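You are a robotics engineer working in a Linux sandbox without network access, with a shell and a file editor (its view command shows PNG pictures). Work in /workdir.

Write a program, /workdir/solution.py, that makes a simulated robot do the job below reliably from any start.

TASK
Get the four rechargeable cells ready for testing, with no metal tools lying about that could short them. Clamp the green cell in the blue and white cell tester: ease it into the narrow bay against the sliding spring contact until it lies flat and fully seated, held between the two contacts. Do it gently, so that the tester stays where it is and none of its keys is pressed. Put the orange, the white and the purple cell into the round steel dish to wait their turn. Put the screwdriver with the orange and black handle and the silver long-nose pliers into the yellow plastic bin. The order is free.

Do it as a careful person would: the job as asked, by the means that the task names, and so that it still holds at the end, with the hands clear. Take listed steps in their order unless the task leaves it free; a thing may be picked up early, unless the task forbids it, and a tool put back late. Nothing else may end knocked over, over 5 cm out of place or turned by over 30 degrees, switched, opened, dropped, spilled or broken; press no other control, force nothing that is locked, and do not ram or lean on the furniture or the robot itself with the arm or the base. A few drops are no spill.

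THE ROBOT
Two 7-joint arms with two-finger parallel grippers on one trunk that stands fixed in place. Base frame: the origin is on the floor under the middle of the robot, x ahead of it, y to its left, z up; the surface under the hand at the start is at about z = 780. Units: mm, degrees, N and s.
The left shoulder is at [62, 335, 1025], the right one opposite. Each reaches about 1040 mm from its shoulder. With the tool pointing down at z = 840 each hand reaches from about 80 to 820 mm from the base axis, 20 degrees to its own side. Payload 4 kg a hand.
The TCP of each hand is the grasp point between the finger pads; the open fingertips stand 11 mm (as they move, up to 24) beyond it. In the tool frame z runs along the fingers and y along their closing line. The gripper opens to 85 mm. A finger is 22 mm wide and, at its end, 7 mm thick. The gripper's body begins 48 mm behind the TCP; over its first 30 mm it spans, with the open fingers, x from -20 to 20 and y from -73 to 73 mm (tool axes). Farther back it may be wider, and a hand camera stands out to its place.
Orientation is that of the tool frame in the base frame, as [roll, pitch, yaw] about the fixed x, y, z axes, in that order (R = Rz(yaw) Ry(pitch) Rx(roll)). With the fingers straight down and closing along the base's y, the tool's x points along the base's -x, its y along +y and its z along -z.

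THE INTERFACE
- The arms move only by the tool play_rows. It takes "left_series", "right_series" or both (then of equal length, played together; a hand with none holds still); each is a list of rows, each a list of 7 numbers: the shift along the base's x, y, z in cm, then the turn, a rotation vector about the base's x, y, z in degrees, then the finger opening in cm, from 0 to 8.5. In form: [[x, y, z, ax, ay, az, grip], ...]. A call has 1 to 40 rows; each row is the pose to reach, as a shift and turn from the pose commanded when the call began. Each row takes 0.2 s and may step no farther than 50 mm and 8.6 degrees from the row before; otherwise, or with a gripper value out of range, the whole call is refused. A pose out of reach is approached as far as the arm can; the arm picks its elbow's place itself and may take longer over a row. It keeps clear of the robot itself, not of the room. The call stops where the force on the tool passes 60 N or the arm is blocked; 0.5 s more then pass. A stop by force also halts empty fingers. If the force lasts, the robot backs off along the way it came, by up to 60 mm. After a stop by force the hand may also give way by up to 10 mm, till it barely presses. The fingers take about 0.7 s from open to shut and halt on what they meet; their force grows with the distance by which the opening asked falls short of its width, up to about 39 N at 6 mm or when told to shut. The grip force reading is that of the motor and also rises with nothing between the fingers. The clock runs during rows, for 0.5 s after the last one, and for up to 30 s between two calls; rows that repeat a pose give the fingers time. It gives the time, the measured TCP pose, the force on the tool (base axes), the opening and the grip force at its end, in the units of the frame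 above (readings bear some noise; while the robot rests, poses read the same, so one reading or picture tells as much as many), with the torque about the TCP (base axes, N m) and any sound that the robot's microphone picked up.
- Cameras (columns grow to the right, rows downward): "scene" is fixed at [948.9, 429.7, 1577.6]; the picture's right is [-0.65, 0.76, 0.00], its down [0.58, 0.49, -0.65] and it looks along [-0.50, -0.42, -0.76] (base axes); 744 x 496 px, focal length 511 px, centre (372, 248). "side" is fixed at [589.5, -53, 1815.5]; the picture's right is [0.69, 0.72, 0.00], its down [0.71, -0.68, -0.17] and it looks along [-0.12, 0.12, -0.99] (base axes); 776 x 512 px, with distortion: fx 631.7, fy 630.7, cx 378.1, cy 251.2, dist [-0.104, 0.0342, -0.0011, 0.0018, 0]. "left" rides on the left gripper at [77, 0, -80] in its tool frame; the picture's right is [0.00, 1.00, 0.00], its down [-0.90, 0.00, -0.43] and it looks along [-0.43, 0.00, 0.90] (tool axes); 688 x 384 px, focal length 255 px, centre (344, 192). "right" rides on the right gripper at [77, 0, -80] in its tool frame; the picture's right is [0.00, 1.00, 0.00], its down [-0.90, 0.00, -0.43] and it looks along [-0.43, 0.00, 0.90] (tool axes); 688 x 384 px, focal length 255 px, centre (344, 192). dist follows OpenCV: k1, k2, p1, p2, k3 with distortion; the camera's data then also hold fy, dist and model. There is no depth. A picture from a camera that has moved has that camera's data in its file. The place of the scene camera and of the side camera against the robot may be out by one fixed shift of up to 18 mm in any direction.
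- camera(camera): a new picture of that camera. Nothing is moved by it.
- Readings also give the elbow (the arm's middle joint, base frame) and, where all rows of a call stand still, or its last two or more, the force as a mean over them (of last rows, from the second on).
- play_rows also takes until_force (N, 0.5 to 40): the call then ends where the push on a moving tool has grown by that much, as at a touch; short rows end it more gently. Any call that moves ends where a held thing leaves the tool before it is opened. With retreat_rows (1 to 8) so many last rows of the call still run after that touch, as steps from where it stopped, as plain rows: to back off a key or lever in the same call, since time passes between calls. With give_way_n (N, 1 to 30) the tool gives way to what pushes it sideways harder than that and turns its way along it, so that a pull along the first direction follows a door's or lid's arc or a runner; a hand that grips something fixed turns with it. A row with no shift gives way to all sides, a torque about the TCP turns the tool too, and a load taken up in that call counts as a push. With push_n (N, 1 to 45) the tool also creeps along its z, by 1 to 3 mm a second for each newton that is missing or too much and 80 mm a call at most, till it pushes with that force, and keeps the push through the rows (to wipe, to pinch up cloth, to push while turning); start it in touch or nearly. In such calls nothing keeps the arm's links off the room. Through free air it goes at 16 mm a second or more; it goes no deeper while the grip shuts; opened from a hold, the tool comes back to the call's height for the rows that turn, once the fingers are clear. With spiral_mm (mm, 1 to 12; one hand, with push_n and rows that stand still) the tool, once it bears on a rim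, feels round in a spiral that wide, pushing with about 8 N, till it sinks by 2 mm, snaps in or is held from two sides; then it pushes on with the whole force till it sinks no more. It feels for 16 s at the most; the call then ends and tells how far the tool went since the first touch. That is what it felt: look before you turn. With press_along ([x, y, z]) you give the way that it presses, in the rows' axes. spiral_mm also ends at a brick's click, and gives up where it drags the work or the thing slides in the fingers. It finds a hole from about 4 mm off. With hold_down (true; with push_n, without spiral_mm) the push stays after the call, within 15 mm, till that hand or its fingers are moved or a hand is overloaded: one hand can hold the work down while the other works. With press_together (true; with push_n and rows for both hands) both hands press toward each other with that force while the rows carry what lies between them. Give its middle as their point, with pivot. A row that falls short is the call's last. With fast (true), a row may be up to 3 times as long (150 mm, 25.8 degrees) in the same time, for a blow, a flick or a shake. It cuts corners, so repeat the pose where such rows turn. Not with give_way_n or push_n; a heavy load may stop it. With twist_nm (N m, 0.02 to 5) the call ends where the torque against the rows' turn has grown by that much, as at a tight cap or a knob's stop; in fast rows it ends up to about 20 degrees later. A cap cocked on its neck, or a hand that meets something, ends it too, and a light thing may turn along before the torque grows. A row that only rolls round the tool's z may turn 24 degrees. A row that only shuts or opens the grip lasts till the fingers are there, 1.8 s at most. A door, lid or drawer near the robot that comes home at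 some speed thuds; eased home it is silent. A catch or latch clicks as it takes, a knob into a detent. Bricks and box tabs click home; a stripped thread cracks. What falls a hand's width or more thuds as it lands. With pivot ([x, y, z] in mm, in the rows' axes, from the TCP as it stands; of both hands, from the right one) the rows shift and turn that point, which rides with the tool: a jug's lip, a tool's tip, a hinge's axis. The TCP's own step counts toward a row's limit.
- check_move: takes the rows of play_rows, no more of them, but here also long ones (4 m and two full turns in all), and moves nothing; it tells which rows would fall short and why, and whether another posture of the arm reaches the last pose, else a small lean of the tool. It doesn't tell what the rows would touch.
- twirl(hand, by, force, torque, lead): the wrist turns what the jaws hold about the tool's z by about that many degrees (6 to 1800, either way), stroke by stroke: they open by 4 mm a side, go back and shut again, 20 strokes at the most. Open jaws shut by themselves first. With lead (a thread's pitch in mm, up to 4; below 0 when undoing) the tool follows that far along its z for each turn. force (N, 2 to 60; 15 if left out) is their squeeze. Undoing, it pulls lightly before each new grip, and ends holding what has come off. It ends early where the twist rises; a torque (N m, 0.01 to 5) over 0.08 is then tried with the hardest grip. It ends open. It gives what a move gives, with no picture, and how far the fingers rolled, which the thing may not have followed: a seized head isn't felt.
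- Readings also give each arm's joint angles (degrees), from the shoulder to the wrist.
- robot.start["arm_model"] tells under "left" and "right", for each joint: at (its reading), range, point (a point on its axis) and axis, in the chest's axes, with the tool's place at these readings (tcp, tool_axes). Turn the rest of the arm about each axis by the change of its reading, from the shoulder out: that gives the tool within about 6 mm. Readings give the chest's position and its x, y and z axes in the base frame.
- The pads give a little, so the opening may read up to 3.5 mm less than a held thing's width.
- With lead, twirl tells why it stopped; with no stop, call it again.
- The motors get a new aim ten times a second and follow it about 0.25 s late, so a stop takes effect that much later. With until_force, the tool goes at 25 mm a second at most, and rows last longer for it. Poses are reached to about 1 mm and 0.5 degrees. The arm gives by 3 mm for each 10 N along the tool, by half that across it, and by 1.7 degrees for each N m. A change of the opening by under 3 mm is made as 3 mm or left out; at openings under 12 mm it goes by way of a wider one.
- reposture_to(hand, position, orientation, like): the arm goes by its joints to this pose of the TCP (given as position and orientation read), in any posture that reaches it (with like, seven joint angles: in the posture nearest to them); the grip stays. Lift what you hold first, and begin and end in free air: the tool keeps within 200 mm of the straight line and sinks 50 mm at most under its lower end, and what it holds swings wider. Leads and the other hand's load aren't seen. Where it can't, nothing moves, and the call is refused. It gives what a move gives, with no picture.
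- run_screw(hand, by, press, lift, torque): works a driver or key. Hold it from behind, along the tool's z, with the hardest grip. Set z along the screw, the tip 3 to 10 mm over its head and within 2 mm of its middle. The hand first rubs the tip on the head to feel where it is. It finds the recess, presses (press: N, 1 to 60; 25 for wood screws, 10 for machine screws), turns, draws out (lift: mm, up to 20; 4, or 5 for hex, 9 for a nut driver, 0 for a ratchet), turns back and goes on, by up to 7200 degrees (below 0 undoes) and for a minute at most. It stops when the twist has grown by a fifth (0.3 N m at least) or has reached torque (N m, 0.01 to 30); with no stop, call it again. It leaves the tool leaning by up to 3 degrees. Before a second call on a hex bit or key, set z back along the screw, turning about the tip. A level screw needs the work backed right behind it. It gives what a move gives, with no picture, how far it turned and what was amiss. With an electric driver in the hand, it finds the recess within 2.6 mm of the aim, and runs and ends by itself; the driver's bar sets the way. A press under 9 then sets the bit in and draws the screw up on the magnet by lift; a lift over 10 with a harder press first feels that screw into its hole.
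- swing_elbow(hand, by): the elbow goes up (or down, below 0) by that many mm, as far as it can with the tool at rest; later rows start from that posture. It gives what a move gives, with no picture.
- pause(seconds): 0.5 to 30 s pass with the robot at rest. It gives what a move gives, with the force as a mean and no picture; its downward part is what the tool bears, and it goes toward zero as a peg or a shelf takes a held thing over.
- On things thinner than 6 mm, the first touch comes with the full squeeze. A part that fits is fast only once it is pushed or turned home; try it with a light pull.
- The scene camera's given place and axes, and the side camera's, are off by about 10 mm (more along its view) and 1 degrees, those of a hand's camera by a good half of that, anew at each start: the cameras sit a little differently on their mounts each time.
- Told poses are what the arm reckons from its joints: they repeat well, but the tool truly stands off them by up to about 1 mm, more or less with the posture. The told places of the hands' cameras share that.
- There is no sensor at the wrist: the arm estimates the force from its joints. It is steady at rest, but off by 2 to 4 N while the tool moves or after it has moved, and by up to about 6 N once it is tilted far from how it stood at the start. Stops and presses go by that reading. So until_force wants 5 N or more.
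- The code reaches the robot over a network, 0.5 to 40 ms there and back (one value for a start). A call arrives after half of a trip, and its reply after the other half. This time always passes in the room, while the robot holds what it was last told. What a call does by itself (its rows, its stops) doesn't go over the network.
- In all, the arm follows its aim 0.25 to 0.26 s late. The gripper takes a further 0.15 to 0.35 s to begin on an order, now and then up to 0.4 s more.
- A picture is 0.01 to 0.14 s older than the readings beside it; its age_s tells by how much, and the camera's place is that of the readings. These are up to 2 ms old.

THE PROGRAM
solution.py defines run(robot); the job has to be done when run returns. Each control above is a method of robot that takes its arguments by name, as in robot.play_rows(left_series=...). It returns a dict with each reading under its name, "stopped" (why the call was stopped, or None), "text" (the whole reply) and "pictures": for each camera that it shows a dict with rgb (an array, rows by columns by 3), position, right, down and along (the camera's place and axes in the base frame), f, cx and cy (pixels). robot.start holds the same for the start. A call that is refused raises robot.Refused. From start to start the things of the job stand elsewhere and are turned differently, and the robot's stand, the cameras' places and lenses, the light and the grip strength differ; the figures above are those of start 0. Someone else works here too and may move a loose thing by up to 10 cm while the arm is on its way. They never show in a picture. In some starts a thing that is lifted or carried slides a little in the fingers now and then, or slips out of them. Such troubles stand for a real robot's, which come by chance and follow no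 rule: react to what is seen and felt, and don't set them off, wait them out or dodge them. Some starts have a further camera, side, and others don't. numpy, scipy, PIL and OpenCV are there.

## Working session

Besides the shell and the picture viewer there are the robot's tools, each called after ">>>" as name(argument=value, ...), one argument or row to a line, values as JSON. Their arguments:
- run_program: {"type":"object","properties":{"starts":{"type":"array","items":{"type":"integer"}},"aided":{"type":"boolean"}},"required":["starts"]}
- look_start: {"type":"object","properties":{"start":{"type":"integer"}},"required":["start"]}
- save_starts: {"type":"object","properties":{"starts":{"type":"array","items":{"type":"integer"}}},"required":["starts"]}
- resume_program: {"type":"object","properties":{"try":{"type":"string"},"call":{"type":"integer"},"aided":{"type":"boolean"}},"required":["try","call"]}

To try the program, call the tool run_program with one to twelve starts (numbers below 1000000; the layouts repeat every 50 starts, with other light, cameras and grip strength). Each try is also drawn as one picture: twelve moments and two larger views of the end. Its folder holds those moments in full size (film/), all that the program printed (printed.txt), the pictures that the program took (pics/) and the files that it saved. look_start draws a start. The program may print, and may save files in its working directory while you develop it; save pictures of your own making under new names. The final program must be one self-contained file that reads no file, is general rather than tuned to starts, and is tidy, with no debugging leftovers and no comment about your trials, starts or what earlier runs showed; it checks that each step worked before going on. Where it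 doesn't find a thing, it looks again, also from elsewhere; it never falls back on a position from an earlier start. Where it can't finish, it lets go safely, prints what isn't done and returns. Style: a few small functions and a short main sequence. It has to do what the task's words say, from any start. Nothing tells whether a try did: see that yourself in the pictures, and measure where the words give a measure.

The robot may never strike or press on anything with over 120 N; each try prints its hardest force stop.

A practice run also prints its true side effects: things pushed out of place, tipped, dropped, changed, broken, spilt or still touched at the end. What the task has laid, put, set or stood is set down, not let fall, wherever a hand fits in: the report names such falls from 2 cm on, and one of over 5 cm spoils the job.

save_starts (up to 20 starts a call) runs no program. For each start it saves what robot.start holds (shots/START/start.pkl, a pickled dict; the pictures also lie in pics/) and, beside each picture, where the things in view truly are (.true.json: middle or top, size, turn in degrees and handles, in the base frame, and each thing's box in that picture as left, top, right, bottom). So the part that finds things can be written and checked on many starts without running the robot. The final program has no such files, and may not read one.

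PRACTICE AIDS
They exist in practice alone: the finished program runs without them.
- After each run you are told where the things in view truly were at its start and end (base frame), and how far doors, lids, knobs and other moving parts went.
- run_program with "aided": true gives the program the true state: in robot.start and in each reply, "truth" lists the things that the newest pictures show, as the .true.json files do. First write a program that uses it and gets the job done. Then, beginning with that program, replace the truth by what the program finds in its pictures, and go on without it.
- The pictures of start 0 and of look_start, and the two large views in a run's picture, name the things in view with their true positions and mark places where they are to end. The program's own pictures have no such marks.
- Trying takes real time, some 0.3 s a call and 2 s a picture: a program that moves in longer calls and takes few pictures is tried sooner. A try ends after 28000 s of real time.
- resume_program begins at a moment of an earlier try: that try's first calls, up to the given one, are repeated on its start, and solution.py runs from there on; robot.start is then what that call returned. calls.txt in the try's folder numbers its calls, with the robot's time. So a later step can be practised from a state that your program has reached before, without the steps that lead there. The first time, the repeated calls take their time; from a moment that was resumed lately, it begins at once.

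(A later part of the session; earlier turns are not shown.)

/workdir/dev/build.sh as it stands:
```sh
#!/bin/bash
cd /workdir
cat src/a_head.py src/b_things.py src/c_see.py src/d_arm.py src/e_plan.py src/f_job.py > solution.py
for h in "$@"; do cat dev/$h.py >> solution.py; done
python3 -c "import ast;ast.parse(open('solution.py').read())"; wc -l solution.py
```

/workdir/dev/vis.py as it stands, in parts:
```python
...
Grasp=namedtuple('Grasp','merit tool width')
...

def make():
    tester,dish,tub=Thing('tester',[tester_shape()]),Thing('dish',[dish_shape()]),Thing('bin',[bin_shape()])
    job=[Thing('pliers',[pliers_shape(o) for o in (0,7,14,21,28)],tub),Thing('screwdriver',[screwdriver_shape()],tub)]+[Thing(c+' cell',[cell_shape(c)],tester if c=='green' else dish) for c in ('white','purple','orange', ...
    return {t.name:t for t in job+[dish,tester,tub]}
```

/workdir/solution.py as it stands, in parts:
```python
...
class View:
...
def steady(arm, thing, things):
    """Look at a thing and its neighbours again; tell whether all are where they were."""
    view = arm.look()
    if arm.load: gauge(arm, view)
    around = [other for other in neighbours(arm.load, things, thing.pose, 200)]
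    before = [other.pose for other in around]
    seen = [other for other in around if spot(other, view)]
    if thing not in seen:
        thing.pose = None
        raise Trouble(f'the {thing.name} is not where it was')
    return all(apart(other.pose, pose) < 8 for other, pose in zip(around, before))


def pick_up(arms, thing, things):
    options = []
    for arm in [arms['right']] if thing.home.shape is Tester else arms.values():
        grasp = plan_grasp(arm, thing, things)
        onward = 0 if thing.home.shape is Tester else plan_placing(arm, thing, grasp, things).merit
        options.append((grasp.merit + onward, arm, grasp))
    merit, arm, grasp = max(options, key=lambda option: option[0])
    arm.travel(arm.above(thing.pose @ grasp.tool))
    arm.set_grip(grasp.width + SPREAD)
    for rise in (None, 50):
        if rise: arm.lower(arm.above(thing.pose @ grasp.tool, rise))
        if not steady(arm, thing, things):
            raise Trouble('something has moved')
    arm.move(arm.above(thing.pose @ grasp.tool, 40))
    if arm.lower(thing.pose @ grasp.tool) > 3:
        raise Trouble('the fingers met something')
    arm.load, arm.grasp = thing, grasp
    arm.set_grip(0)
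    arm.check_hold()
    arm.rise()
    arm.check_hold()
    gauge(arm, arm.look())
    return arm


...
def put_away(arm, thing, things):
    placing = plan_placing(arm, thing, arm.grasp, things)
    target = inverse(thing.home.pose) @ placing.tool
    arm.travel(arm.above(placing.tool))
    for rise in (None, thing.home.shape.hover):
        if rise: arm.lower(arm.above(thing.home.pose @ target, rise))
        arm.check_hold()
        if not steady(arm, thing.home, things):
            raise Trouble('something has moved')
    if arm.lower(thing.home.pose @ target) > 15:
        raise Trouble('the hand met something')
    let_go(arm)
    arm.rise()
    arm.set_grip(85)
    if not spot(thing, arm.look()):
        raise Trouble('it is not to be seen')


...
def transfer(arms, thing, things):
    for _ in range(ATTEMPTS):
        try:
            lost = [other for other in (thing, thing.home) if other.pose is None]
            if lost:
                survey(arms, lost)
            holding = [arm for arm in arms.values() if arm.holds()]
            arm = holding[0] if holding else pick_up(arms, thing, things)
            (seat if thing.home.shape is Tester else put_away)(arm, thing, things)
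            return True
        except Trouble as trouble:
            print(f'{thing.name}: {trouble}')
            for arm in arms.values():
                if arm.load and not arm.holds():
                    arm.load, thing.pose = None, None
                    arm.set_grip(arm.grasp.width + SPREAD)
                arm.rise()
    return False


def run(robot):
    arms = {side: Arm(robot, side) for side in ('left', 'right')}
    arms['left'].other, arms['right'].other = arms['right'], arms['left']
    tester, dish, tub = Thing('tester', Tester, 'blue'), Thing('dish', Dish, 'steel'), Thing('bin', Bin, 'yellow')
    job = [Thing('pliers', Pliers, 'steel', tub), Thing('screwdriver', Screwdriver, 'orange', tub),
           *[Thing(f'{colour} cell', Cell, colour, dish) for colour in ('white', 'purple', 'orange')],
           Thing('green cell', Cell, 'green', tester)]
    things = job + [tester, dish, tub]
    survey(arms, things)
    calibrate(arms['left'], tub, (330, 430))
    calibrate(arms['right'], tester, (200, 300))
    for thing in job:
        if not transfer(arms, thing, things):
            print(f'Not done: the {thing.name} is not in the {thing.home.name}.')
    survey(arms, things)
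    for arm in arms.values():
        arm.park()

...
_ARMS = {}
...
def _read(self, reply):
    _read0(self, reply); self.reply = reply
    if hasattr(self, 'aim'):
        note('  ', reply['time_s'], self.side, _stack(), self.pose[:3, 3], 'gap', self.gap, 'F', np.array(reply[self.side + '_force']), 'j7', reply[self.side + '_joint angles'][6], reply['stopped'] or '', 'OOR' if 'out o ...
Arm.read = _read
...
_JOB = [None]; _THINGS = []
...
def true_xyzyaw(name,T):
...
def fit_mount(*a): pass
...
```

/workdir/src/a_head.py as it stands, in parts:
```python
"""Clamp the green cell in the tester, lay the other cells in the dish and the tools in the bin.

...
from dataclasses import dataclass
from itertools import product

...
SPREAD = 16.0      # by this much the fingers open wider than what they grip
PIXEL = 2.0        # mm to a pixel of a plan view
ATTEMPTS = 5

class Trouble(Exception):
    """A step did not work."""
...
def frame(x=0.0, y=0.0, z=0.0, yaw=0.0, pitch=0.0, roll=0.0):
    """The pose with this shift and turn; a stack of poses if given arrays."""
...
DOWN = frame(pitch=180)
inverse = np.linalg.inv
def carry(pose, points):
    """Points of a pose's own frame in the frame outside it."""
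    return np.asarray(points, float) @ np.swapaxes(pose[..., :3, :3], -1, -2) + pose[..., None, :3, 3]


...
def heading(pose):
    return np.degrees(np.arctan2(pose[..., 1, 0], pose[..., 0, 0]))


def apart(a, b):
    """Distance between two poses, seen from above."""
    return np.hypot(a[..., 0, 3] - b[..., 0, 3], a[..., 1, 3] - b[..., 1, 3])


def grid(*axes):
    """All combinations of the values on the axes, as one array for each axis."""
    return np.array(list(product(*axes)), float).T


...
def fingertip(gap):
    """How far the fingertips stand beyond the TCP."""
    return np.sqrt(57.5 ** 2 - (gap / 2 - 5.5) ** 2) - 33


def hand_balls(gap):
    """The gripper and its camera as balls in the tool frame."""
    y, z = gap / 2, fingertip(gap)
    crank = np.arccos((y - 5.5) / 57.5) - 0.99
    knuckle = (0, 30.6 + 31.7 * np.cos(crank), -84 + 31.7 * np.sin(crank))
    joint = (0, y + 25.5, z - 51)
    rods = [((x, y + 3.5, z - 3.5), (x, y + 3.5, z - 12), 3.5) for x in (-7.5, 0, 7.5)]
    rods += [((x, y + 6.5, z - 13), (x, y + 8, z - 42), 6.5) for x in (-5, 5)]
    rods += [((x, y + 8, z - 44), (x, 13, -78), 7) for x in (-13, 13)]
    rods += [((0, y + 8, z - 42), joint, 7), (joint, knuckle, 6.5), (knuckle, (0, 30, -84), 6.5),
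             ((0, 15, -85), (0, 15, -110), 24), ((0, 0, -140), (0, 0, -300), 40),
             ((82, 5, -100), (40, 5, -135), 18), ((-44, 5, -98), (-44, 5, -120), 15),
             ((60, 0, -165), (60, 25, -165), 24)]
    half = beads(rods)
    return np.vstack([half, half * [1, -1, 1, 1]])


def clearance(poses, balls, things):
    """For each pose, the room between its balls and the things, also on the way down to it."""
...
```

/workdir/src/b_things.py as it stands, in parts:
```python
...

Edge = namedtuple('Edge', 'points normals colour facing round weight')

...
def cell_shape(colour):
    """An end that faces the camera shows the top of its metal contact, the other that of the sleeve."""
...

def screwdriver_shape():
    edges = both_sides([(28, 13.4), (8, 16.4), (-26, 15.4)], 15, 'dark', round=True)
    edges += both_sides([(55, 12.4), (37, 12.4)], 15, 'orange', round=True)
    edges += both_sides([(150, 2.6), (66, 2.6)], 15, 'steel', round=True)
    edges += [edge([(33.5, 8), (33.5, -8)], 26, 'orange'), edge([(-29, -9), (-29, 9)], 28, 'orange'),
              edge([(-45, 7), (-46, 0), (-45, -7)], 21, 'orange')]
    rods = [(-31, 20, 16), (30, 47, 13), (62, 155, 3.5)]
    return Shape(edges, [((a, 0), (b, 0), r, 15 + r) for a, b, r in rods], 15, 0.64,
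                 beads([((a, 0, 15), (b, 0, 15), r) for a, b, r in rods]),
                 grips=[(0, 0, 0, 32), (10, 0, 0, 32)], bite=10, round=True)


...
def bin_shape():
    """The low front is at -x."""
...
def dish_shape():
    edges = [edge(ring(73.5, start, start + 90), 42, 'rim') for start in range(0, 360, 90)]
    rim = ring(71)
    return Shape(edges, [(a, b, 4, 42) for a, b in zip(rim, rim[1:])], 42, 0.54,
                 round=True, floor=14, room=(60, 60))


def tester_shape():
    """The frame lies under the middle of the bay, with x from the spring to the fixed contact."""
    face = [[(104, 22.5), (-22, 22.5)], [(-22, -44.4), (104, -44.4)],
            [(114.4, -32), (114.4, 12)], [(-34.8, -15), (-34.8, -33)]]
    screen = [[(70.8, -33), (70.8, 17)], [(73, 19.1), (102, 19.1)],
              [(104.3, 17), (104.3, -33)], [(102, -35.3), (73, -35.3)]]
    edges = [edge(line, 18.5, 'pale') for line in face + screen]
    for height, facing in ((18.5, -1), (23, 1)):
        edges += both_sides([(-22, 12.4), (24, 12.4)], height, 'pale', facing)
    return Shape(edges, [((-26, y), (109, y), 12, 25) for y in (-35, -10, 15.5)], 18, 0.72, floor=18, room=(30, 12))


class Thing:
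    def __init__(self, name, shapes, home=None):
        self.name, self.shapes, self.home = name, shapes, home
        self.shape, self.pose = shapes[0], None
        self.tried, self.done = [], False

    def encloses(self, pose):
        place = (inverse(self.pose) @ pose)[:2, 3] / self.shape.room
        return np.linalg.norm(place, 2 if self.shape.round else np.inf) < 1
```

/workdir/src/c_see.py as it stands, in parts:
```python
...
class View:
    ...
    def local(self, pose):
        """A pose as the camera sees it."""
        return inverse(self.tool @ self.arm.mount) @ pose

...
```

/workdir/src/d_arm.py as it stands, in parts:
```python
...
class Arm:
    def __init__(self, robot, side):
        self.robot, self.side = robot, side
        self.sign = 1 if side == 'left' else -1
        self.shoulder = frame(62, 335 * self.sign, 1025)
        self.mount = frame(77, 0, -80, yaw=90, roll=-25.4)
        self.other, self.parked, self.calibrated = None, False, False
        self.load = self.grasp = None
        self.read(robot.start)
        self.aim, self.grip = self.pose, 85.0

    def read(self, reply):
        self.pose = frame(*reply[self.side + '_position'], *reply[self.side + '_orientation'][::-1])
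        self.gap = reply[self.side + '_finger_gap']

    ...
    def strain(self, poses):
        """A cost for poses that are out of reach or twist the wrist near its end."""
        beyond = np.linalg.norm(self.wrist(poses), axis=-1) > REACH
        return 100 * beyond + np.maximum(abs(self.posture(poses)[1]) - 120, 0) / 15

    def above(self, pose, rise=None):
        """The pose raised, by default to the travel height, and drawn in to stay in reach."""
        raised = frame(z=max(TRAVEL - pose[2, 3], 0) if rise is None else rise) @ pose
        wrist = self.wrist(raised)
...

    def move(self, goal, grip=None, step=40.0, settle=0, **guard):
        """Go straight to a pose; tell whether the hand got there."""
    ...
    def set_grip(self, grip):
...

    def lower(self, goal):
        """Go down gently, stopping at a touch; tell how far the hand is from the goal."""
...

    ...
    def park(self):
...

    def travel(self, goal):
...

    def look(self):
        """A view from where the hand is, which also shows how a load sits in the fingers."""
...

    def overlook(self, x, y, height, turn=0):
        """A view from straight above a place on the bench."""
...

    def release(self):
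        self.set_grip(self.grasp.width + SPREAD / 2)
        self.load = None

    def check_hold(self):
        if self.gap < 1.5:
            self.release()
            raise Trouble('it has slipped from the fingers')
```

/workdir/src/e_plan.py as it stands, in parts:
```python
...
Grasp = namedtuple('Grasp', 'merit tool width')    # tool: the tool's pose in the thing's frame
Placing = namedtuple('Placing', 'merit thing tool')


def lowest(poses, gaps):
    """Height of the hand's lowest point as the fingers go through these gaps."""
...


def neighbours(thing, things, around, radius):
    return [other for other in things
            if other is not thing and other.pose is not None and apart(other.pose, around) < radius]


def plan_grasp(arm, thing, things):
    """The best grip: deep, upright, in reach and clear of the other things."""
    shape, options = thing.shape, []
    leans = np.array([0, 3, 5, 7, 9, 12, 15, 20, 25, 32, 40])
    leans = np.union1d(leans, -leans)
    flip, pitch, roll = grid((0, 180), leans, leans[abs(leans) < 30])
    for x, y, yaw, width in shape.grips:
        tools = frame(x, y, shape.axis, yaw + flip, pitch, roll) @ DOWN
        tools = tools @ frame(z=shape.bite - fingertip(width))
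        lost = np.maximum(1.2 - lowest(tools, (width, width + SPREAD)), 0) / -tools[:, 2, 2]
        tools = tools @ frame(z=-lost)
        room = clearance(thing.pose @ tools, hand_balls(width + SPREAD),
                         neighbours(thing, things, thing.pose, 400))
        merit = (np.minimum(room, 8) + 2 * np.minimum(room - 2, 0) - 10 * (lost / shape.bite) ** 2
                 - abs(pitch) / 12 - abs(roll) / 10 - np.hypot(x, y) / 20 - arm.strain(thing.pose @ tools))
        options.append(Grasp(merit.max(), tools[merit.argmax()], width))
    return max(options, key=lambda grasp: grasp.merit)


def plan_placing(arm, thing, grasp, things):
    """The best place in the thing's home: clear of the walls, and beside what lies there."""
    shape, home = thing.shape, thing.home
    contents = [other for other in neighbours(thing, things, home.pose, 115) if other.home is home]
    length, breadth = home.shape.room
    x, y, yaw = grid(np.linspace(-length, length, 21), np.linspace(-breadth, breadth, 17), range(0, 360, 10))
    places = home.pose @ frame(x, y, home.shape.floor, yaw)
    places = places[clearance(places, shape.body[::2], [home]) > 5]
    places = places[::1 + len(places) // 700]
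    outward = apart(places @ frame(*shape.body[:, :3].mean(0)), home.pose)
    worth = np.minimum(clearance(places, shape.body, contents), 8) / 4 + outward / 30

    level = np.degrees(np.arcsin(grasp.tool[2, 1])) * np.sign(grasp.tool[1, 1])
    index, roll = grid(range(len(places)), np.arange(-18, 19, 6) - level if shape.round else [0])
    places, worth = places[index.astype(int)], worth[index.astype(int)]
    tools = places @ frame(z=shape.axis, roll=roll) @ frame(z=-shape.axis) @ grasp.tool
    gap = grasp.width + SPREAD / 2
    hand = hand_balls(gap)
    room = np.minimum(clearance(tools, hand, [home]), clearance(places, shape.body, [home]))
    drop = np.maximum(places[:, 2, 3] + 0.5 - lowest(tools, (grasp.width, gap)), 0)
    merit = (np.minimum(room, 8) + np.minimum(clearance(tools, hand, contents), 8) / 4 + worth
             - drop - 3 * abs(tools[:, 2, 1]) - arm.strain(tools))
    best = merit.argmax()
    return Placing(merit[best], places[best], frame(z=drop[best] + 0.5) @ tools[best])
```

View /workdir/view/a.jpg

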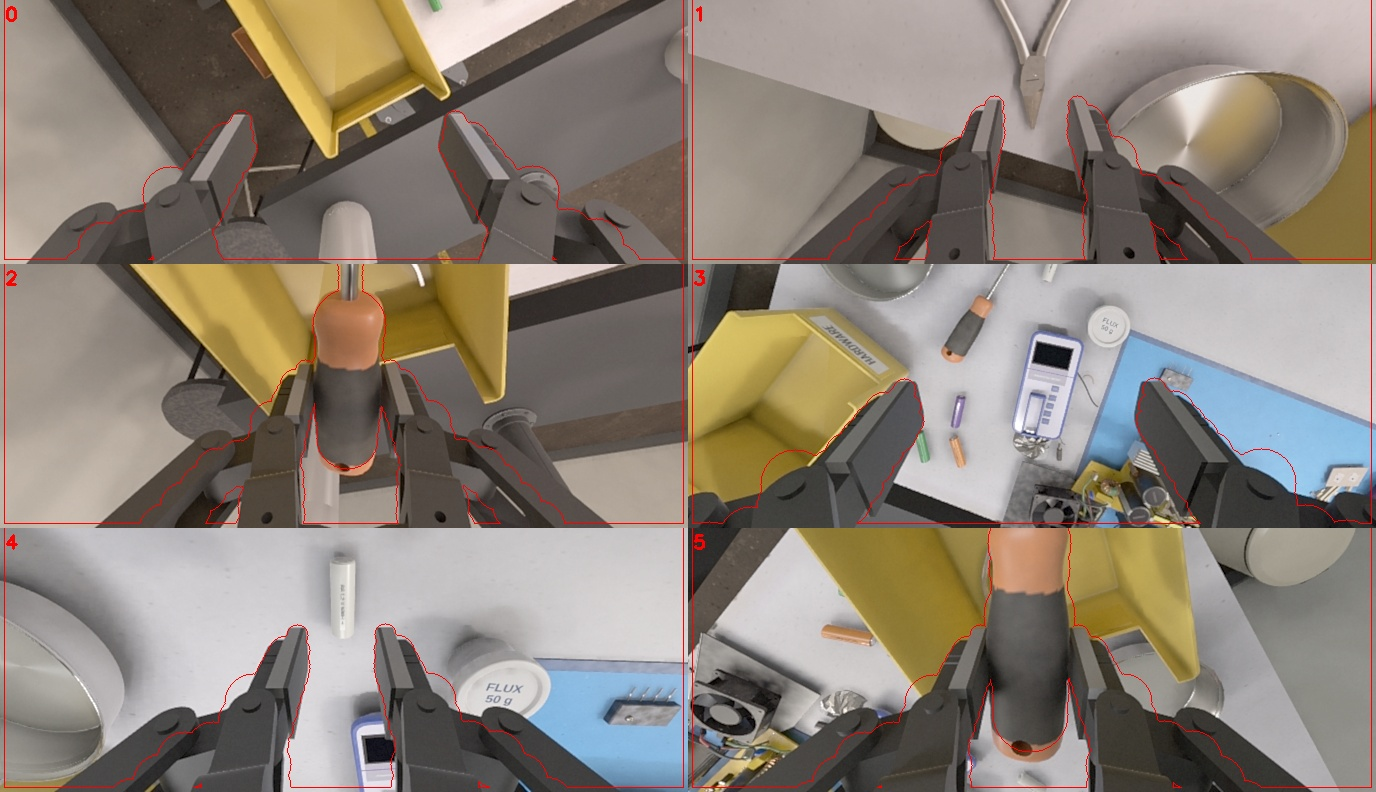

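```bash
cd /workdir && python3 - <<'E'
s=open('src/a_head.py').read()
old=s[s.index("    knuckle = (0, 30.6"):s.index("             ((82, 5, -100)")]
new='''    link = [(y + 8, z - 42), (y + 25.5, z - 51), (30.6 + 31.7 * np.cos(crank), 31.7 * np.sin(crank) - 84), (30, -84)]
    rods = [((x, y + 3.5, z - 3.5), (x, y + 3.5, z - 12), 3.5) for x in (-7.5, 0, 7.5)]
    rods += [((x, y + 6.5, z - 13), (x, y + 8, z - 42), 6.5) for x in (-5, 5)]
    rods += [((x, y + 8, z - 44), (x, 13, -78), 7) for x in (-13, 13)]
    rods += [((x, *a), (x, *b), 6.8) for a, b in zip(link, link[1:]) for x in (-7, 7)]
    rods += [((0, 15, -85), (0, 15, -110), 24), ((0, 0, -140), (0, 0, -300), 40),
'''
s=s.replace(old,new).replace("ATTEMPTS = 5","ATTEMPTS = 6")
s=s.replace("from itertools import product","from itertools import cycle, product")
open('src/a_head.py','w').write(s)

s=open('src/d_arm.py').read()
s=s.replace("""    def check_hold(self):
        if self.gap < 1.5:
""","""    def check_hold(self):
        if self.gap < self.grasp.width - 3:
            self.set_grip(0)
        if self.gap < 1.5:
""")
open('src/d_arm.py','w').write(s)

s=open('src/e_plan.py').read()
s=s.replace("""Placing = namedtuple('Placing', 'merit thing tool')
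""","""Placing = namedtuple('Placing', 'merit thing tool')    # poses in the frame of the thing's home
""")
old=s[s.index("def plan_grasp("):s.index("def plan_placing(")]
new='''def plan_grasp(arm, thing, things):
    """The best grip: deep, upright, in reach, clear of the other things and unlike those that failed."""
    shape, options = thing.shape, []
    around, floor = neighbours(thing, things, thing.pose, 400), min(1.2, shape.axis - shape.bite)
    if thing.home.name == 'tester' and thing.home.encloses(thing.pose):
        around, floor = [other for other in around if other is not thing.home], BAY_WALL + 0.5
    leans = np.array([0, 3, 5, 7, 9, 12, 15, 20, 25, 32, 40])
    leans = np.union1d(leans, -leans)
    flip, pitch, roll = grid((0, 180), leans, leans[abs(leans) < 30])
    for x, y, yaw, width in shape.grips:
        tools = frame(x, y, shape.axis, yaw + flip, pitch, roll) @ DOWN @ frame(z=shape.bite - fingertip(width))
        lost = np.maximum(floor - lowest(tools, (width, width + SPREAD)), 0) / -tools[:, 2, 2]
        tools = tools @ frame(z=-lost)
        room = clearance(thing.pose @ tools, hand_balls(width + SPREAD), around)
        merit = (np.minimum(room, 8) + 2 * np.minimum(room - 2, 0) - 10 * (lost / shape.bite) ** 2
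                 - abs(pitch) / 12 - abs(roll) * (0.1 if shape.round else width / 30) - np.hypot(x, y) / 20
                 - arm.strain(thing.pose @ tools))
        for tried in thing.tried:
            merit -= 2 * (apart(tools, tried) < 15) * (abs(tools - tried)[:, :3, :3].max((1, 2)) < 0.15)
        options.append(Grasp(merit.max(), tools[merit.argmax()], width))
    return max(options, key=lambda grasp: grasp.merit)


'''
s=s.replace(old,new)
s=s.replace("    length, breadth = home.shape.room\n","    length, breadth = np.multiply(home.shape.room, 0.7)\n")
s=s.replace("    return Placing(merit[best], places[best], frame(z=drop[best] + 0.5) @ tools[best])",
"    return Placing(merit[best], *inverse(home.pose) @ [places[best], frame(z=drop[best] + 0.5) @ tools[best]])")
open('src/e_plan.py','w').write(s)
s=open('src/b_things.py').read()
s=s.replace("def tester_shape():","def tester_shape():").replace("Edge = namedtuple","BAY_WALL = 5.0     # height of the bay's side walls over its floor\n\nEdge = namedtuple")
open('src/b_things.py','w').write(s)
E
cat > src/f_job.py <<'E'


# ---------------------------------------------------------------- the job

LOOKOUTS = {'left': [(390, 150), (720, 110)], 'right': [(370, -70), (630, -80)]}
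GLANCES = cycle([(380, 0), (380, 0), (380, 0), (300, 60), (330, -60)])    # camera height and turn


def survey(arms, wanted, things):
    """Look over the bench for those of the wanted things that are lost, anew from other sides."""
    for _ in range(4):
        lost = [thing for thing in wanted if thing.pose is None]
        if lost:
            height, turn = next(GLANCES)
            views = [arm.overlook(x, y, height, turn) for arm in arms for x, y in LOOKOUTS[arm.side]]
            for thing in lost:
                spot(thing, views, things)


def calibrate(arm, thing):
    """Find the hand camera's true place by looking at one thing from all sides."""
    for _ in range(ATTEMPTS):
        height, turn = next(GLANCES)
        views = [arm.overlook(x, y, height, turn) for x, y in LOOKOUTS[arm.side]]
        if spot(thing, views, []):
            x, y, _ = carry(thing.pose, thing.shape.edges[0].points)[:, :].mean(0) if False else thing.middle()
            views += [arm.overlook(x, y, thing.shape.axis + rise, turn)
                      for turn, rise in ((-135, 190), (-45, 290), (45, 190), (135, 290))]
            if fit_mount(arm, thing, views) > thing.shape.least:
                return
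        thing.pose = None
    raise Trouble(f'the {thing.name} cannot be found')


def confirm(arm, thing, things):
    """Look whether a thing, its neighbours and the load are still where they were; give its match."""
    grasp, view = arm.grasp, arm.look()
    before = {other: other.pose for other in neighbours(arm.load, things, thing.pose, 220)}
    matches = {other: spot(other, [view], things) for other in before}
    if not matches[thing]:
        thing.pose = None
        raise Trouble(f'the {thing.name} is not where it was')
    for other, pose in before.items():
        if apart(other.pose, pose) > 8 and not other.done:
            raise Trouble(f'the {other.name} has moved')
    if arm.load and apart(arm.grasp.tool, grasp.tool) > 4:
        raise Trouble('it has slid in the fingers')
    return matches[thing]


def pick_up(arms, thing, things):
    """Take a thing with the arm that is best placed for it, and give that arm."""
    options = []
    for arm in arms:
        grasp = plan_grasp(arm, thing, things)
        if thing.home.name != 'tester':
            options.append((grasp.merit + plan_placing(arm, thing, grasp, things).merit, arm, grasp))
        elif arm.side == 'right':
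            options.append((grasp.merit, arm, grasp))
    _, arm, grasp = max(options, key=lambda option: option[0])
    thing.tried.append(grasp.tool)
    arm.travel(arm.above(thing.pose @ grasp.tool))
    arm.set_grip(grasp.width + SPREAD)
    match = confirm(arm, thing, things)
    arm.lower(arm.above(thing.pose @ grasp.tool, 50))
    if max(match, confirm(arm, thing, things)) < thing.shape.least:
        thing.pose = None
        raise Trouble('it does not look right from near by')
    arm.move(arm.above(thing.pose @ grasp.tool, 40))
    if arm.lower(thing.pose @ grasp.tool) > 3:
        raise Trouble('the fingers met something')
    arm.load, arm.grasp = thing, grasp
    arm.set_grip(0)
    if not max(grasp.width - 6, 1.5) < arm.gap < grasp.width + 5:
        arm.release()
        raise Trouble('the fingers did not take it')
    arm.rise()
    arm.check_hold()
    arm.look()
    return arm


def approach(arm, target, rise, things):
    """Carry the load to a little above a tool pose, given in its home's frame."""
    home = arm.load.home
    arm.travel(arm.above(home.pose @ target))
    arm.check_hold()
    confirm(arm, home, things)
    arm.lower(arm.above(home.pose @ target, rise))
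    arm.check_hold()
    confirm(arm, home, things)


def put_away(arm, thing, things):
    """Set the load down in the dish or the bin, and see that it lies there."""
    home = thing.home
    placing = plan_placing(arm, thing, arm.grasp, things)
    approach(arm, placing.tool, home.shape.axis + 8, things)
    if arm.lower(home.pose @ placing.tool) > 15:
        raise Trouble('the hand met something')
    arm.release()
    thing.pose = home.pose @ placing.thing
    arm.rise()
    arm.set_grip(85)
    check_home(thing, [arm.look()], things)


def check_home(thing, views, things):
    if not spot(thing, views, things):
        thing.pose = None
    thing.done = thing.pose is not None and thing.home.encloses(thing.pose)


def seat(arm, cell, things):
    """Set the cell's front against the fixed contact, lower its tail along the spring, press it flat."""
    tester = cell.home

    def target(along, height, tilt):
        tool = arm.grasp.tool
        return (frame(along, 0, tester.shape.floor + height, pitch=tilt)
                @ frame(yaw=0 if tool[0, 0] > 0 else 180, roll=-lean(tool)) @ frame(z=-cell.shape.axis) @ tool)

    approach(arm, target(-2, 14, 13), 40, things)
    arm.move(tester.pose @ target(-2, 40, 13))
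    if arm.lower(tester.pose @ target(-2, 14, 13)) > 3:
        raise Trouble('it met the edge of the bay')
    arm.move(tester.pose @ target(0.5, 14, 13), step=1)
    arm.move(tester.pose @ target(0.75, 11.85, 6.5), step=0.7)
    arm.move(tester.pose @ target(1, 9.7, 0), step=0.7)
    arm.release()
    cell.pose = tester.pose @ frame(z=tester.shape.floor)
    arm.move(arm.above(arm.aim, 25), step=10)
    for _ in range(2):
        if cell.pose is not None and tester.encloses(cell.pose) and not cell.done:
            press(arm, cell)
            check_seat(arm, cell, things)


def press(arm, cell):
    """Press lightly on the cell's back with shut fingers."""
    top = cell.home.pose @ frame(z=cell.home.shape.floor + 2 * cell.shape.axis + fingertip(0), yaw=180) @ DOWN
    if apart(arm.aim, top) > 20:
        arm.travel(arm.above(top, 40))
    arm.set_grip(0)
    arm.move(arm.above(top, 15))
    arm.move(arm.above(top, -2.5), step=3, settle=2)
    arm.move(arm.above(top, 40), step=15)
    arm.set_grip(85)


def check_seat(arm, cell, things):
    """See from both sides whether the cell lies flat on the floor of the bay."""
    tester, views = cell.home, []
    for yaw in (90, 270):
        arm.travel(tester.pose @ frame(z=75, yaw=yaw, pitch=-10) @ DOWN)
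        views.append(arm.look())
    spot(tester, views, things)
    axis = frame(z=cell.shape.axis)
    seated = tester.pose @ frame(z=tester.shape.floor) @ axis
    off, match = fit(views, cell.shape, lambda values, view: view.local(seated @ frame(*values) @ inverse(axis)),
                     (5, 5, 5, 5, 5), (7, 4, 2, 1))
    cell.done = match > cell.shape.least and (abs(off) < (4, 3, 2.5, 5, 4)).all()
    if not cell.done and not spot(cell, views, things):
        cell.pose = None


def put_back(arm):
    """Set the load down where it was taken from."""
    place = arm.load.pose @ arm.grasp.tool
    arm.travel(arm.above(place))
    arm.lower(place)
    arm.release()
    arm.rise()


def transfer(arms, thing, things):
    """Bring a thing to its home, trying again after any trouble."""
    for _ in range(ATTEMPTS):
        try:
            survey(arms, (thing.home, thing), things)
            if thing.pose is None or thing.home.pose is None:
                break
            arm = next((arm for arm in arms if arm.load), None)
            if arm is None and thing.home.name != 'tester' and thing.home.encloses(thing.pose):
                thing.done = True
            else:
                (seat if thing.home.name == 'tester' else put_away)(arm or pick_up(arms, thing, things), thing, things)
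            if thing.done:
                return
        except Trouble as trouble:
            print(f'{thing.name}: {trouble}')
    for arm in arms:
        if arm.load:
            put_back(arm)


def recheck(arm, home, things):
    """Look into a container from above to see that all its things are still there."""
    if home.pose is not None:
        views = [arm.overlook(*home.middle()[:2], home.shape.axis + 190, turn) for turn in (-45, 45)]
        spot(home, views, things)
        for thing in things:
            if thing.home is home and thing.done:
                check_home(thing, views, things)


def run(robot):
    left, right = arms = Arm(robot, 'left'), Arm(robot, 'right')
    left.other, right.other = right, left
    tub, dish, tester = Thing('bin', bin_shape()), Thing('dish', dish_shape()), Thing('tester', tester_shape())
    job = [Thing('pliers', *map(pliers_shape, range(0, 30, 7)), home=tub),
           Thing('screwdriver', screwdriver_shape(), home=tub),
           *[Thing(f'{colour} cell', cell_shape(colour), home=dish) for colour in ('white', 'purple', 'orange')],
           Thing('green cell', cell_shape('green'), home=tester)]
    things = [tub, dish, tester] + job[::-1]
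    try:
        calibrate(left, tub)
        calibrate(right, tester)
        survey(arms, things, things)
        for _ in range(2):
            if not all(thing.done for thing in job):
                for thing in job:
                    if not thing.done:
                        transfer(arms, thing, things)
                recheck(left, tub, things)
                recheck(left, dish, things)
        left.park()
        right.park()
    except Trouble as trouble:
        print(f'Stopped: {trouble}.')
    for thing in job:
        if not thing.done:
            print(f'Not done: the {thing.name} was not seen to be in the {thing.home.name}.')
E
python3 - <<'E'
s=open('/workdir/src/f_job.py').read()
s=s.replace("x, y, _ = carry(thing.pose, thing.shape.edges[0].points)[:, :].mean(0) if False else thing.middle()","x, y, _ = thing.middle()")
open('/workdir/src/f_job.py','w').write(s)
s=open('/workdir/src/b_things.py').read()
s=s.replace("def __init__(self, name, shapes, home=None):","def __init__(self, name, *shapes, home=None):")
s=s.replace("""    def encloses(""","""    def middle(self):
        return carry(self.pose, np.vstack([line.points for line in self.shape.edges])).mean(0)

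    def encloses(""")
open('/workdir/src/b_things.py','w').write(s)
s=open('/workdir/src/e_plan.py').read()
s=s.replace("""    level = np.degrees(np.arcsin(grasp.tool[2, 1])) * np.sign(grasp.tool[1, 1])
""","").replace("np.arange(-18, 19, 6) - level if","np.arange(-18, 19, 6) - lean(grasp.tool) if")
s=s.replace("def neighbours(","""def lean(tool):
    \"\"\"How far a grip leans round the axis of a round thing.\"\"\"
    return np.degrees(np.arcsin(tool[2, 1])) * np.sign(tool[1, 1])


def neighbours(""")
open('/workdir/src/e_plan.py','w').write(s)
s=open('/workdir/dev/vis.py').read()
s=s[:s.index("def make():")]+'''def make():
    tester,dish,tub=Thing('tester',tester_shape()),Thing('dish',dish_shape()),Thing('bin',bin_shape())
    job=[Thing('pliers',*map(pliers_shape,(0,7,14,21,28)),home=tub),Thing('screwdriver',screwdriver_shape(),home=tub)]+[Thing(c+' cell',cell_shape(c),home=tester if c=='green' else dish) for c in ('white','purple','orange','green')]
    return {t.name:t for t in [tub,dish,tester]+job[::-1]}
'''
open('/workdir/dev/vis.py','w').write(s)
E
cat > dev/hook_log.py <<'E'

# ======== DEV LOGGING
import pickle as _pk, time as _tm, sys as _sys, traceback as _tb
_LOG = []; _TRUTH = {}; _OUT = []; _ARMS = {}; _JOB = [None]; _THINGS = []
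_print = print
def note(*a): _OUT.append(' '.join(str(np.round(x, 2 if np.max(np.abs(x)) < 2 else 1)) if isinstance(x, (float, np.floating, np.ndarray)) else str(x) for x in a))
def print(*a): note('PRINT', *a); _print(*a)
def _stack():
    f = _sys._getframe(2); names = []
    while f and len(names) < 4:
        n = f.f_code.co_name
        if n[0] not in '_<': names.append(n)
        f = f.f_back
    return '/'.join(names[::-1])
_init0 = Arm.__init__
def _init(self, *a): _init0(self, *a); _ARMS[self.side] = self
Arm.__init__ = _init
_read0 = Arm.read
def _read(self, reply):
    _read0(self, reply); self.reply = reply
    if hasattr(self, 'aim'):
        note('  ', reply['time_s'], self.side, _stack(), self.pose[:3, 3], 'gap', self.gap, 'F', np.array(reply[self.side + '_force']), 'j7', reply[self.side + '_joint angles'][6], (reply['stopped'] or '')[:90], 'OOR' if 'out of reach' in reply['text'] else '')
Arm.read = _read
_view0 = View.__init__
def _view(self, pic, arm):
    _view0(self, pic, arm)
    _LOG.append(dict(pic={k: v for k, v in pic.items() if k != 'rgb'}, side=arm.side, tool=arm.pose, gap=arm.gap, truth=dict(_TRUTH), tag=_stack(), mount=arm.mount,
                     load=arm.load and arm.load.name, grasp=arm.grasp and tuple(arm.grasp), job=_JOB[0], known={t.name: t.pose for t in _THINGS}))
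    self.index = len(_LOG) - 1; self.truth = dict(_TRUTH); note('LOOK', self.index, _LOG[-1]['tag'])
View.__init__ = _view
class _Robot:
    def __init__(self, robot): self._robot = robot
    def __getattr__(self, name): return getattr(self._robot, name)
    def camera(self, **k):
        r = self._robot.camera(**k); _TRUTH.clear(); _TRUTH.update({t['name']: t for t in r.get('truth') or []}); return r
_thing0 = Thing.__init__
def _thing(self, *a, **k): _thing0(self, *a, **k); _THINGS.append(self)
Thing.__init__ = _thing
_spot0 = spot
def spot(thing, views, things):
    before = thing.pose; m = _spot0(thing, views, things)
    t = next((t for t in (true_xyzyaw(thing.name, v.truth) for v in views[::-1]) if t), None); e = ''
    if m and t:
        d = inverse(frame(*t)) @ thing.pose; a = 0 if thing.name == 'dish' else (heading(d) + 90) % 180 - 90 if 'cell' in thing.name else heading(d)
        e = f"err {np.round(d[:3, 3], 1)} {a:.1f}" + (' BAD' if np.hypot(*d[:2, 3]) > 6 or abs(a) > 6 else '')
    note('    SPOT', thing.name, f'{m:.2f}', *([thing.pose[:3, 3], float(heading(thing.pose))] if m else []), e, f'JUMP {apart(before, thing.pose):.0f}' if m and before is not None and apart(before, thing.pose) > 6 else '',
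         'open' + str([s is thing.shape for s in thing.shapes].index(True)) if thing.shape is not thing.shapes[0] else '')
    return m
_fit0 = fit
def fit(views, shape, model, slack, *a, **k):
    r = _fit0(views, shape, model, slack, *a, **k)
    if len(slack) != 4: note('    FIT', {3: 'gauge', 5: 'seat', 9: 'mount'}[len(slack)], r[0], f'{r[1]:.2f}')
    return r
_pg0 = plan_grasp
def plan_grasp(arm, thing, things):
    g = _pg0(arm, thing, things); note('    GRASP', arm.side, float(g.merit), g.tool[:3, 3], Rotation.from_matrix((g.tool @ DOWN)[:3, :3]).as_euler('xyz', degrees=True), g.width); return g
_pp0 = plan_placing
def plan_placing(arm, *a):
    p = _pp0(arm, *a); note('    PLACE', arm.side, float(p.merit), p.thing[:3, 3], float(heading(p.thing))); return p
_transfer0 = transfer
def transfer(arms, thing, *a):
    _JOB[0] = thing.name; note('JOB', thing.name); r = _transfer0(arms, thing, *a); _JOB[0] = None; return r
_run0 = run
def run(robot):
    t0 = _tm.time(); c0 = _tm.process_time()
    try: _run0(_Robot(robot))
    except Exception: print(_tb.format_exc())
    note('REAL', _tm.time() - t0, 'CPU', _tm.process_time() - c0)
    _pk.dump(_LOG, open('log.pkl', 'wb')); open('log.txt', 'w').write('\n'.join(_OUT) + '\n')
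E
dev/build.sh tr hook_log; python3 -m pyflakes solution.py 2>/dev/null | head; python3 -c "import solution"; cat dev/summ.py
```

```text
991 solution.py
import json,glob,os,pickle,sys
import numpy as np
def truth(s):
    T={}
    for f in glob.glob(f'/workdir/shots/{s}/pics/*.true.json'):
        for t in json.load(open(f))['things']:
            T[t['name']]=t
    return T
if __name__=='__main__':
  names=set()
  for s in sorted(map(int,os.listdir('/workdir/shots'))):
    T=truth(s); st=pickle.load(open(f'/workdir/shots/{s}/start.pkl','rb'))
    print('---',s,list(st['pictures']),st['left_position'],st['right_position'],st['pictures']['scene']['position'],st['chest position'])
    names|=set(T)
    o=[]
    for n in ['green rechargeable cell','orange rechargeable cell','white rechargeable cell','purple rechargeable cell','cell tester bay','steel parts dish','hardware bin','cross screwdriver','long-nose pliers']:
        t=T.get(n)
        o.append(f"{n.split()[0]}:{[int(v) for v in t.get('centre',t.get('top'))]}/{t['yaw']:.0f}" if t else n+' NONE')
    print('  '.join(o))
  print(names)
```

```bash
cd /workdir && python3 - <<'E'
s=open('src/f_job.py').read()
old=s[s.index("LOOKOUTS = "):s.index("def survey(")]
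s=s.replace(old,"")
s=s.replace("""            height, turn = next(GLANCES)
            views = [arm.overlook(x, y, height, turn) for arm in arms for x, y in LOOKOUTS[arm.side]]
""","""            views = [view for arm in arms for view in arm.scan()]
""")
s=s.replace("""        height, turn = next(GLANCES)
        views = [arm.overlook(x, y, height, turn) for x, y in LOOKOUTS[arm.side]]
""","""        views = arm.scan()
""").replace("    for _ in range(4):\n        lost","    for _ in GLANCES:\n        lost")
open('src/f_job.py','w').write(s)
s=open('src/d_arm.py').read()
s=s.replace("""    def release(self):""","""    def scan(self):
        \"\"\"Views over this arm's side of the bench, from other angles each time.\"\"\"
        height, turn = next(self.glances)
        return [self.overlook(x, y, height, turn) for x, y in LOOKOUTS[self.side]]

    def release(self):""")
s=s.replace("""        self.load = self.grasp = None
""","""        self.load = self.grasp = None
        self.glances = cycle(GLANCES)
""")
open('src/d_arm.py','w').write(s)
s=open('src/a_head.py').read()
s=s.replace("ATTEMPTS = 6\n","""ATTEMPTS = 6
LOOKOUTS = {'left': [(390, 150), (720, 110)], 'right': [(370, -70), (630, -80)]}
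GLANCES = [(400, -20), (380, 0), (300, 60), (330, -60)]    # the camera's height and turn over a lookout
""")
open('src/a_head.py','w').write(s)
E
wc -l src/*; dev/build.sh tr hook_log; python3 -c "import solution"
```

```text
  111 src/a_head.py
  131 src/b_things.py
  243 src/c_see.py
  128 src/d_arm.py
   70 src/e_plan.py
  227 src/f_job.py
  910 total
993 solution.py
```

>>> run_program(
  starts=[4,8,11],
  aided=true,
)

```text
start 4: the program ran to its end; ended at 616 s after 240 calls; force stops 0; side effects: none; picture: runs/012_start4/film.png
truly, at the start (base frame, mm): green rechargeable cell middle [260.0, -38.0, 787.0], turned -138.0 degrees; cell tester bay top [414.0, -207.0, 798.0], turned -78.0 degrees; orange rechargeable cell middle [291.0, -122.0, 787.0], turned 71.0 degrees; steel parts dish middle [578.0, 127.0, 801.0], turned 7.0 degrees; white rechargeable cell middle [575.0, -159.0, 787.0], turned -147.0 degrees; purple rechargeable cell middle [370.0, -110.0, 787.0], turned -90.0 degrees; cross screwdriver middle [519.0, -56.0, 795.0], turned -10.0 degrees; hardware bin middle [335.0, 115.0, 842.0], turned -90.0 degrees; long-nose pliers middle [710.0, 40.0, 783.0], turned 0.0 degrees; tester off button middle [408.0, -229.0, 800.0], slid to -0.0 (shut 0.0, open 2.0); tester zero button middle [420.0, -226.0, 800.0], slid to -0.0 (shut 0.0, open 2.0); tester hold button middle [432.0, -225.0, 800.0], slid to -0.0 (shut 0.0, open 2.0); tester test button middle [445.0, -223.0, 800.0], slid to -0.0 (shut 0.0, open 2.0); tester on button middle [459.0, -221.0, 800.0], slid to -0.0 (shut 0.0, open 2.0); inlet wire middle [314.0, -343.0, 817.0]; earth wire middle [325.0, -333.0, 806.0]
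truly, at the end (base frame, mm): green rechargeable cell middle [415.0, -206.0, 805.0], turned -79.0 degrees; cell tester bay top [415.0, -206.0, 798.0], turned -79.0 degrees; orange rechargeable cell middle [606.0, 151.0, 801.0], turned 88.0 degrees; steel parts dish middle [578.0, 127.0, 801.0], turned 7.0 degrees; white rechargeable cell middle [597.0, 100.0, 801.0], turned -97.0 degrees; purple rechargeable cell middle [560.0, 152.0, 801.0], turned -172.0 degrees; cross screwdriver middle [338.0, 124.0, 804.0], turned 19.0 degrees; hardware bin middle [335.0, 115.0, 842.0], turned -90.0 degrees; long-nose pliers middle [313.0, 127.0, 787.0], turned 78.0 degrees; red link wire middle [278.0, -560.0, 849.0]; red link wire middle [281.0, -549.0, 846.0]; black link wire middle [270.0, -556.0, 846.0]; sensor wire middle [347.0, -482.0, 835.0]; black link wire middle [284.0, -561.0, 839.0]; fan wire middle [316.0, -580.0, 839.0]; red meter wire middle [325.0, -586.0, 835.0]
truly, parts that move: tester off button slides from 0 (shut) to 2 (open) mm: -0 at the start, -0 to -0 on the way, -0 at the end; tester zero button slides from 0 (shut) to 2 (open) mm: -0 at the start, -0 to -0 on the way, -0 at the end; tester hold button slides from 0 (shut) to 2 (open) mm: -0 at the start, -0 to -0 on the way, -0 at the end; tester test button slides from 0 (shut) to 2 (open) mm: -0 at the start, -0 to -0 on the way, -0 at the end; tester on button slides from 0 (shut) to 2 (open) mm: -0 at the start, -0 to -0 on the way, -0 at the end; pliers handle turns from 0 (shut) to 28 (open) degrees: -0 at the start, -0 to 10.8 on the way, 0 at the end; alcohol spray trigger turns from 0 (shut) to 20 (open) degrees: -0 at the start, -0 to -0 on the way, -0 at the end; tester spring contact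 slides from 0 (shut) to 4 (open) mm: -0 at the start, -0 to 0.7 on the way, 0.5 at the end
pliers: the fingers did not take it
pliers: the pliers has moved
pliers: the pliers has moved
pliers: the pliers is not where it was
white cell: it has slid in the fingers

start 8: the program ran to its end; ended at 549 s after 218 calls; force stops 0; side effects: none; picture: runs/012_start8/film.png
truly, at the start (base frame, mm): green rechargeable cell middle [320.0, -29.0, 787.0], turned -156.0 degrees; cell tester bay top [464.0, -157.0, 798.0], turned -78.0 degrees; orange rechargeable cell middle [310.0, -80.0, 787.0], turned -90.0 degrees; steel parts dish middle [612.0, 168.0, 801.0], turned 10.0 degrees; white rechargeable cell middle [661.0, -93.0, 787.0], turned 129.0 degrees; purple rechargeable cell middle [436.0, -53.0, 787.0], turned -96.0 degrees; cross screwdriver middle [580.0, 10.0, 795.0], turned -10.0 degrees; hardware bin middle [385.0, 165.0, 842.0], turned -90.0 degrees; long-nose pliers middle [768.0, 114.0, 783.0], turned 160.0 degrees; tester off button middle [458.0, -179.0, 800.0], slid to -0.0 (shut 0.0, open 2.0); tester zero button middle [470.0, -176.0, 800.0], slid to -0.0 (shut 0.0, open 2.0); shielding bag with spare parts middle [406.0, -180.0, 786.0], turned -90.0 degrees; tester hold button middle [482.0, -175.0, 800.0], slid to -0.0 (shut 0.0, open 2.0); inlet wire middle [364.0, -293.0, 817.0]; mains fan rotor middle [323.0, -253.0, 800.0], turned to -0.0 degrees (shut 0.0, open 360.0); tester test button middle [495.0, -173.0, 800.0], slid to -0.0 (shut 0.0, open 2.0)
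truly, at the end (base frame, mm): green rechargeable cell middle [464.0, -157.0, 805.0], turned -78.0 degrees; cell tester bay top [464.0, -157.0, 798.0], turned -78.0 degrees; orange rechargeable cell middle [581.0, 163.0, 801.0], turned 79.0 degrees; steel parts dish middle [612.0, 168.0, 801.0], turned 10.0 degrees; white rechargeable cell middle [612.0, 131.0, 801.0], turned 121.0 degrees; purple rechargeable cell middle [630.0, 183.0, 801.0], turned 100.0 degrees; cross screwdriver middle [388.0, 171.0, 800.0], turned 18.0 degrees; hardware bin middle [385.0, 165.0, 842.0], turned -90.0 degrees; long-nose pliers middle [362.0, 178.0, 787.0], turned -101.0 degrees; red link wire middle [328.0, -510.0, 849.0]; black link wire middle [320.0, -506.0, 846.0]; red link wire middle [331.0, -499.0, 846.0]; black link wire middle [334.0, -511.0, 839.0]; yellow control board middle [273.0, -500.0, 815.0], turned -90.0 degrees; fan wire middle [366.0, -530.0, 839.0]; sensor wire middle [397.0, -432.0, 835.0]
truly, parts that move: tester off button slides from 0 (shut) to 2 (open) mm: -0 at the start, -0 to -0 on the way, -0 at the end; tester zero button slides from 0 (shut) to 2 (open) mm: -0 at the start, -0 to -0 on the way, -0 at the end; tester hold button slides from 0 (shut) to 2 (open) mm: -0 at the start, -0 to -0 on the way, -0 at the end; mains fan rotor turns from 0 (shut) to 360 (open) degrees: -0 at the start, -0 to -0 on the way, -0 at the end; tester test button slides from 0 (shut) to 2 (open) mm: -0 at the start, -0 to -0 on the way, -0 at the end; pliers handle turns from 0 (shut) to 28 (open) degrees: -0 at the start, -0 to 1.4 on the way, 1.1 at the end; tester on button slides from 0 (shut) to 2 (open) mm: -0 at the start, -0 to -0 on the way, -0 at the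 end; tester spring contact slides from 0 (shut) to 4 (open) mm: -0 at the start, -0 to 0.7 on the way, 0.5 at the end

start 11: the program ran to its end; ended at 843 s after 326 calls; force stops 0; side effects: pliers on the floor; pliers was dropped, not set down; long-nose pliers was let fall 72 cm into its place; picture: runs/012_start11/film.png
truly, at the start (base frame, mm): green rechargeable cell middle [263.0, -72.0, 787.0], turned 7.0 degrees; cell tester bay top [414.0, -207.0, 798.0], turned -78.0 degrees; orange rechargeable cell middle [242.0, -138.0, 787.0], turned 51.0 degrees; steel parts dish middle [570.0, 110.0, 801.0], turned -90.0 degrees; white rechargeable cell middle [600.0, -150.0, 787.0], turned -90.0 degrees; purple rechargeable cell middle [425.0, -108.0, 787.0], turned 117.0 degrees; cross screwdriver middle [492.0, -6.0, 795.0], turned 2.0 degrees; hardware bin middle [335.0, 115.0, 842.0], turned -90.0 degrees; long-nose pliers middle [765.0, 166.0, 783.0], turned -78.0 degrees; tester off button middle [408.0, -229.0, 800.0], slid to -0.0 (shut 0.0, open 2.0); tester zero button middle [420.0, -226.0, 800.0], slid to -0.0 (shut 0.0, open 2.0); tester hold button middle [432.0, -225.0, 800.0], slid to -0.0 (shut 0.0, open 2.0); inlet wire middle [314.0, -343.0, 817.0]; tester test button middle [445.0, -223.0, 800.0], slid to -0.0 (shut 0.0, open 2.0); shielding bag with spare parts middle [356.0, -230.0, 786.0], turned -90.0 degrees; tester on button middle [459.0, -221.0, 800.0], slid to -0.0 (shut 0.0, open 2.0)
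truly, at the end (base frame, mm): green rechargeable cell middle [414.0, -207.0, 805.0], turned -78.0 degrees; cell tester bay top [414.0, -208.0, 798.0], turned -78.0 degrees; orange rechargeable cell middle [598.0, 94.0, 801.0], turned -134.0 degrees; steel parts dish middle [570.0, 110.0, 801.0], turned -90.0 degrees; white rechargeable cell middle [600.0, 132.0, 801.0], turned -116.0 degrees; purple rechargeable cell middle [541.0, 106.0, 801.0], turned 53.0 degrees; cross screwdriver middle [345.0, 104.0, 799.0], turned -29.0 degrees; hardware bin middle [335.0, 115.0, 842.0], turned -90.0 degrees; long-nose pliers middle [986.0, 335.0, 3.0], turned 89.0 degrees; red link wire middle [278.0, -560.0, 849.0]; red link wire middle [281.0, -549.0, 846.0]; black link wire middle [270.0, -556.0, 846.0]; sensor wire middle [347.0, -482.0, 835.0]; black link wire middle [284.0, -561.0, 839.0]; fan wire middle [316.0, -580.0, 839.0]; red meter wire middle [325.0, -586.0, 835.0]
truly, parts that move: tester off button slides from 0 (shut) to 2 (open) mm: -0 at the start, -0 to -0 on the way, -0 at the end; tester zero button slides from 0 (shut) to 2 (open) mm: -0 at the start, -0 to -0 on the way, -0 at the end; tester hold button slides from 0 (shut) to 2 (open) mm: -0 at the start, -0 to -0 on the way, -0 at the end; tester test button slides from 0 (shut) to 2 (open) mm: -0 at the start, -0 to -0 on the way, -0 at the end; tester on button slides from 0 (shut) to 2 (open) mm: -0 at the start, -0 to -0 on the way, -0 at the end; pliers handle turns from 0 (shut) to 28 (open) degrees: -0 at the start, -0 to -0 on the way, -0 at the end; alcohol spray trigger turns from 0 (shut) to 20 (open) degrees: -0 at the start, -0 to -0 on the way, -0 at the end; tester spring contact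 slides from 0 (shut) to 4 (open) mm: -0 at the start, -0 to 0.8 on the way, 0.4 at the end
pliers: the pliers is not where it was
pliers: it has slipped from the fingers
pliers: the pliers is not where it was
white cell: it has slid in the fingers
Not done: the pliers was not seen to be in the bin.
```

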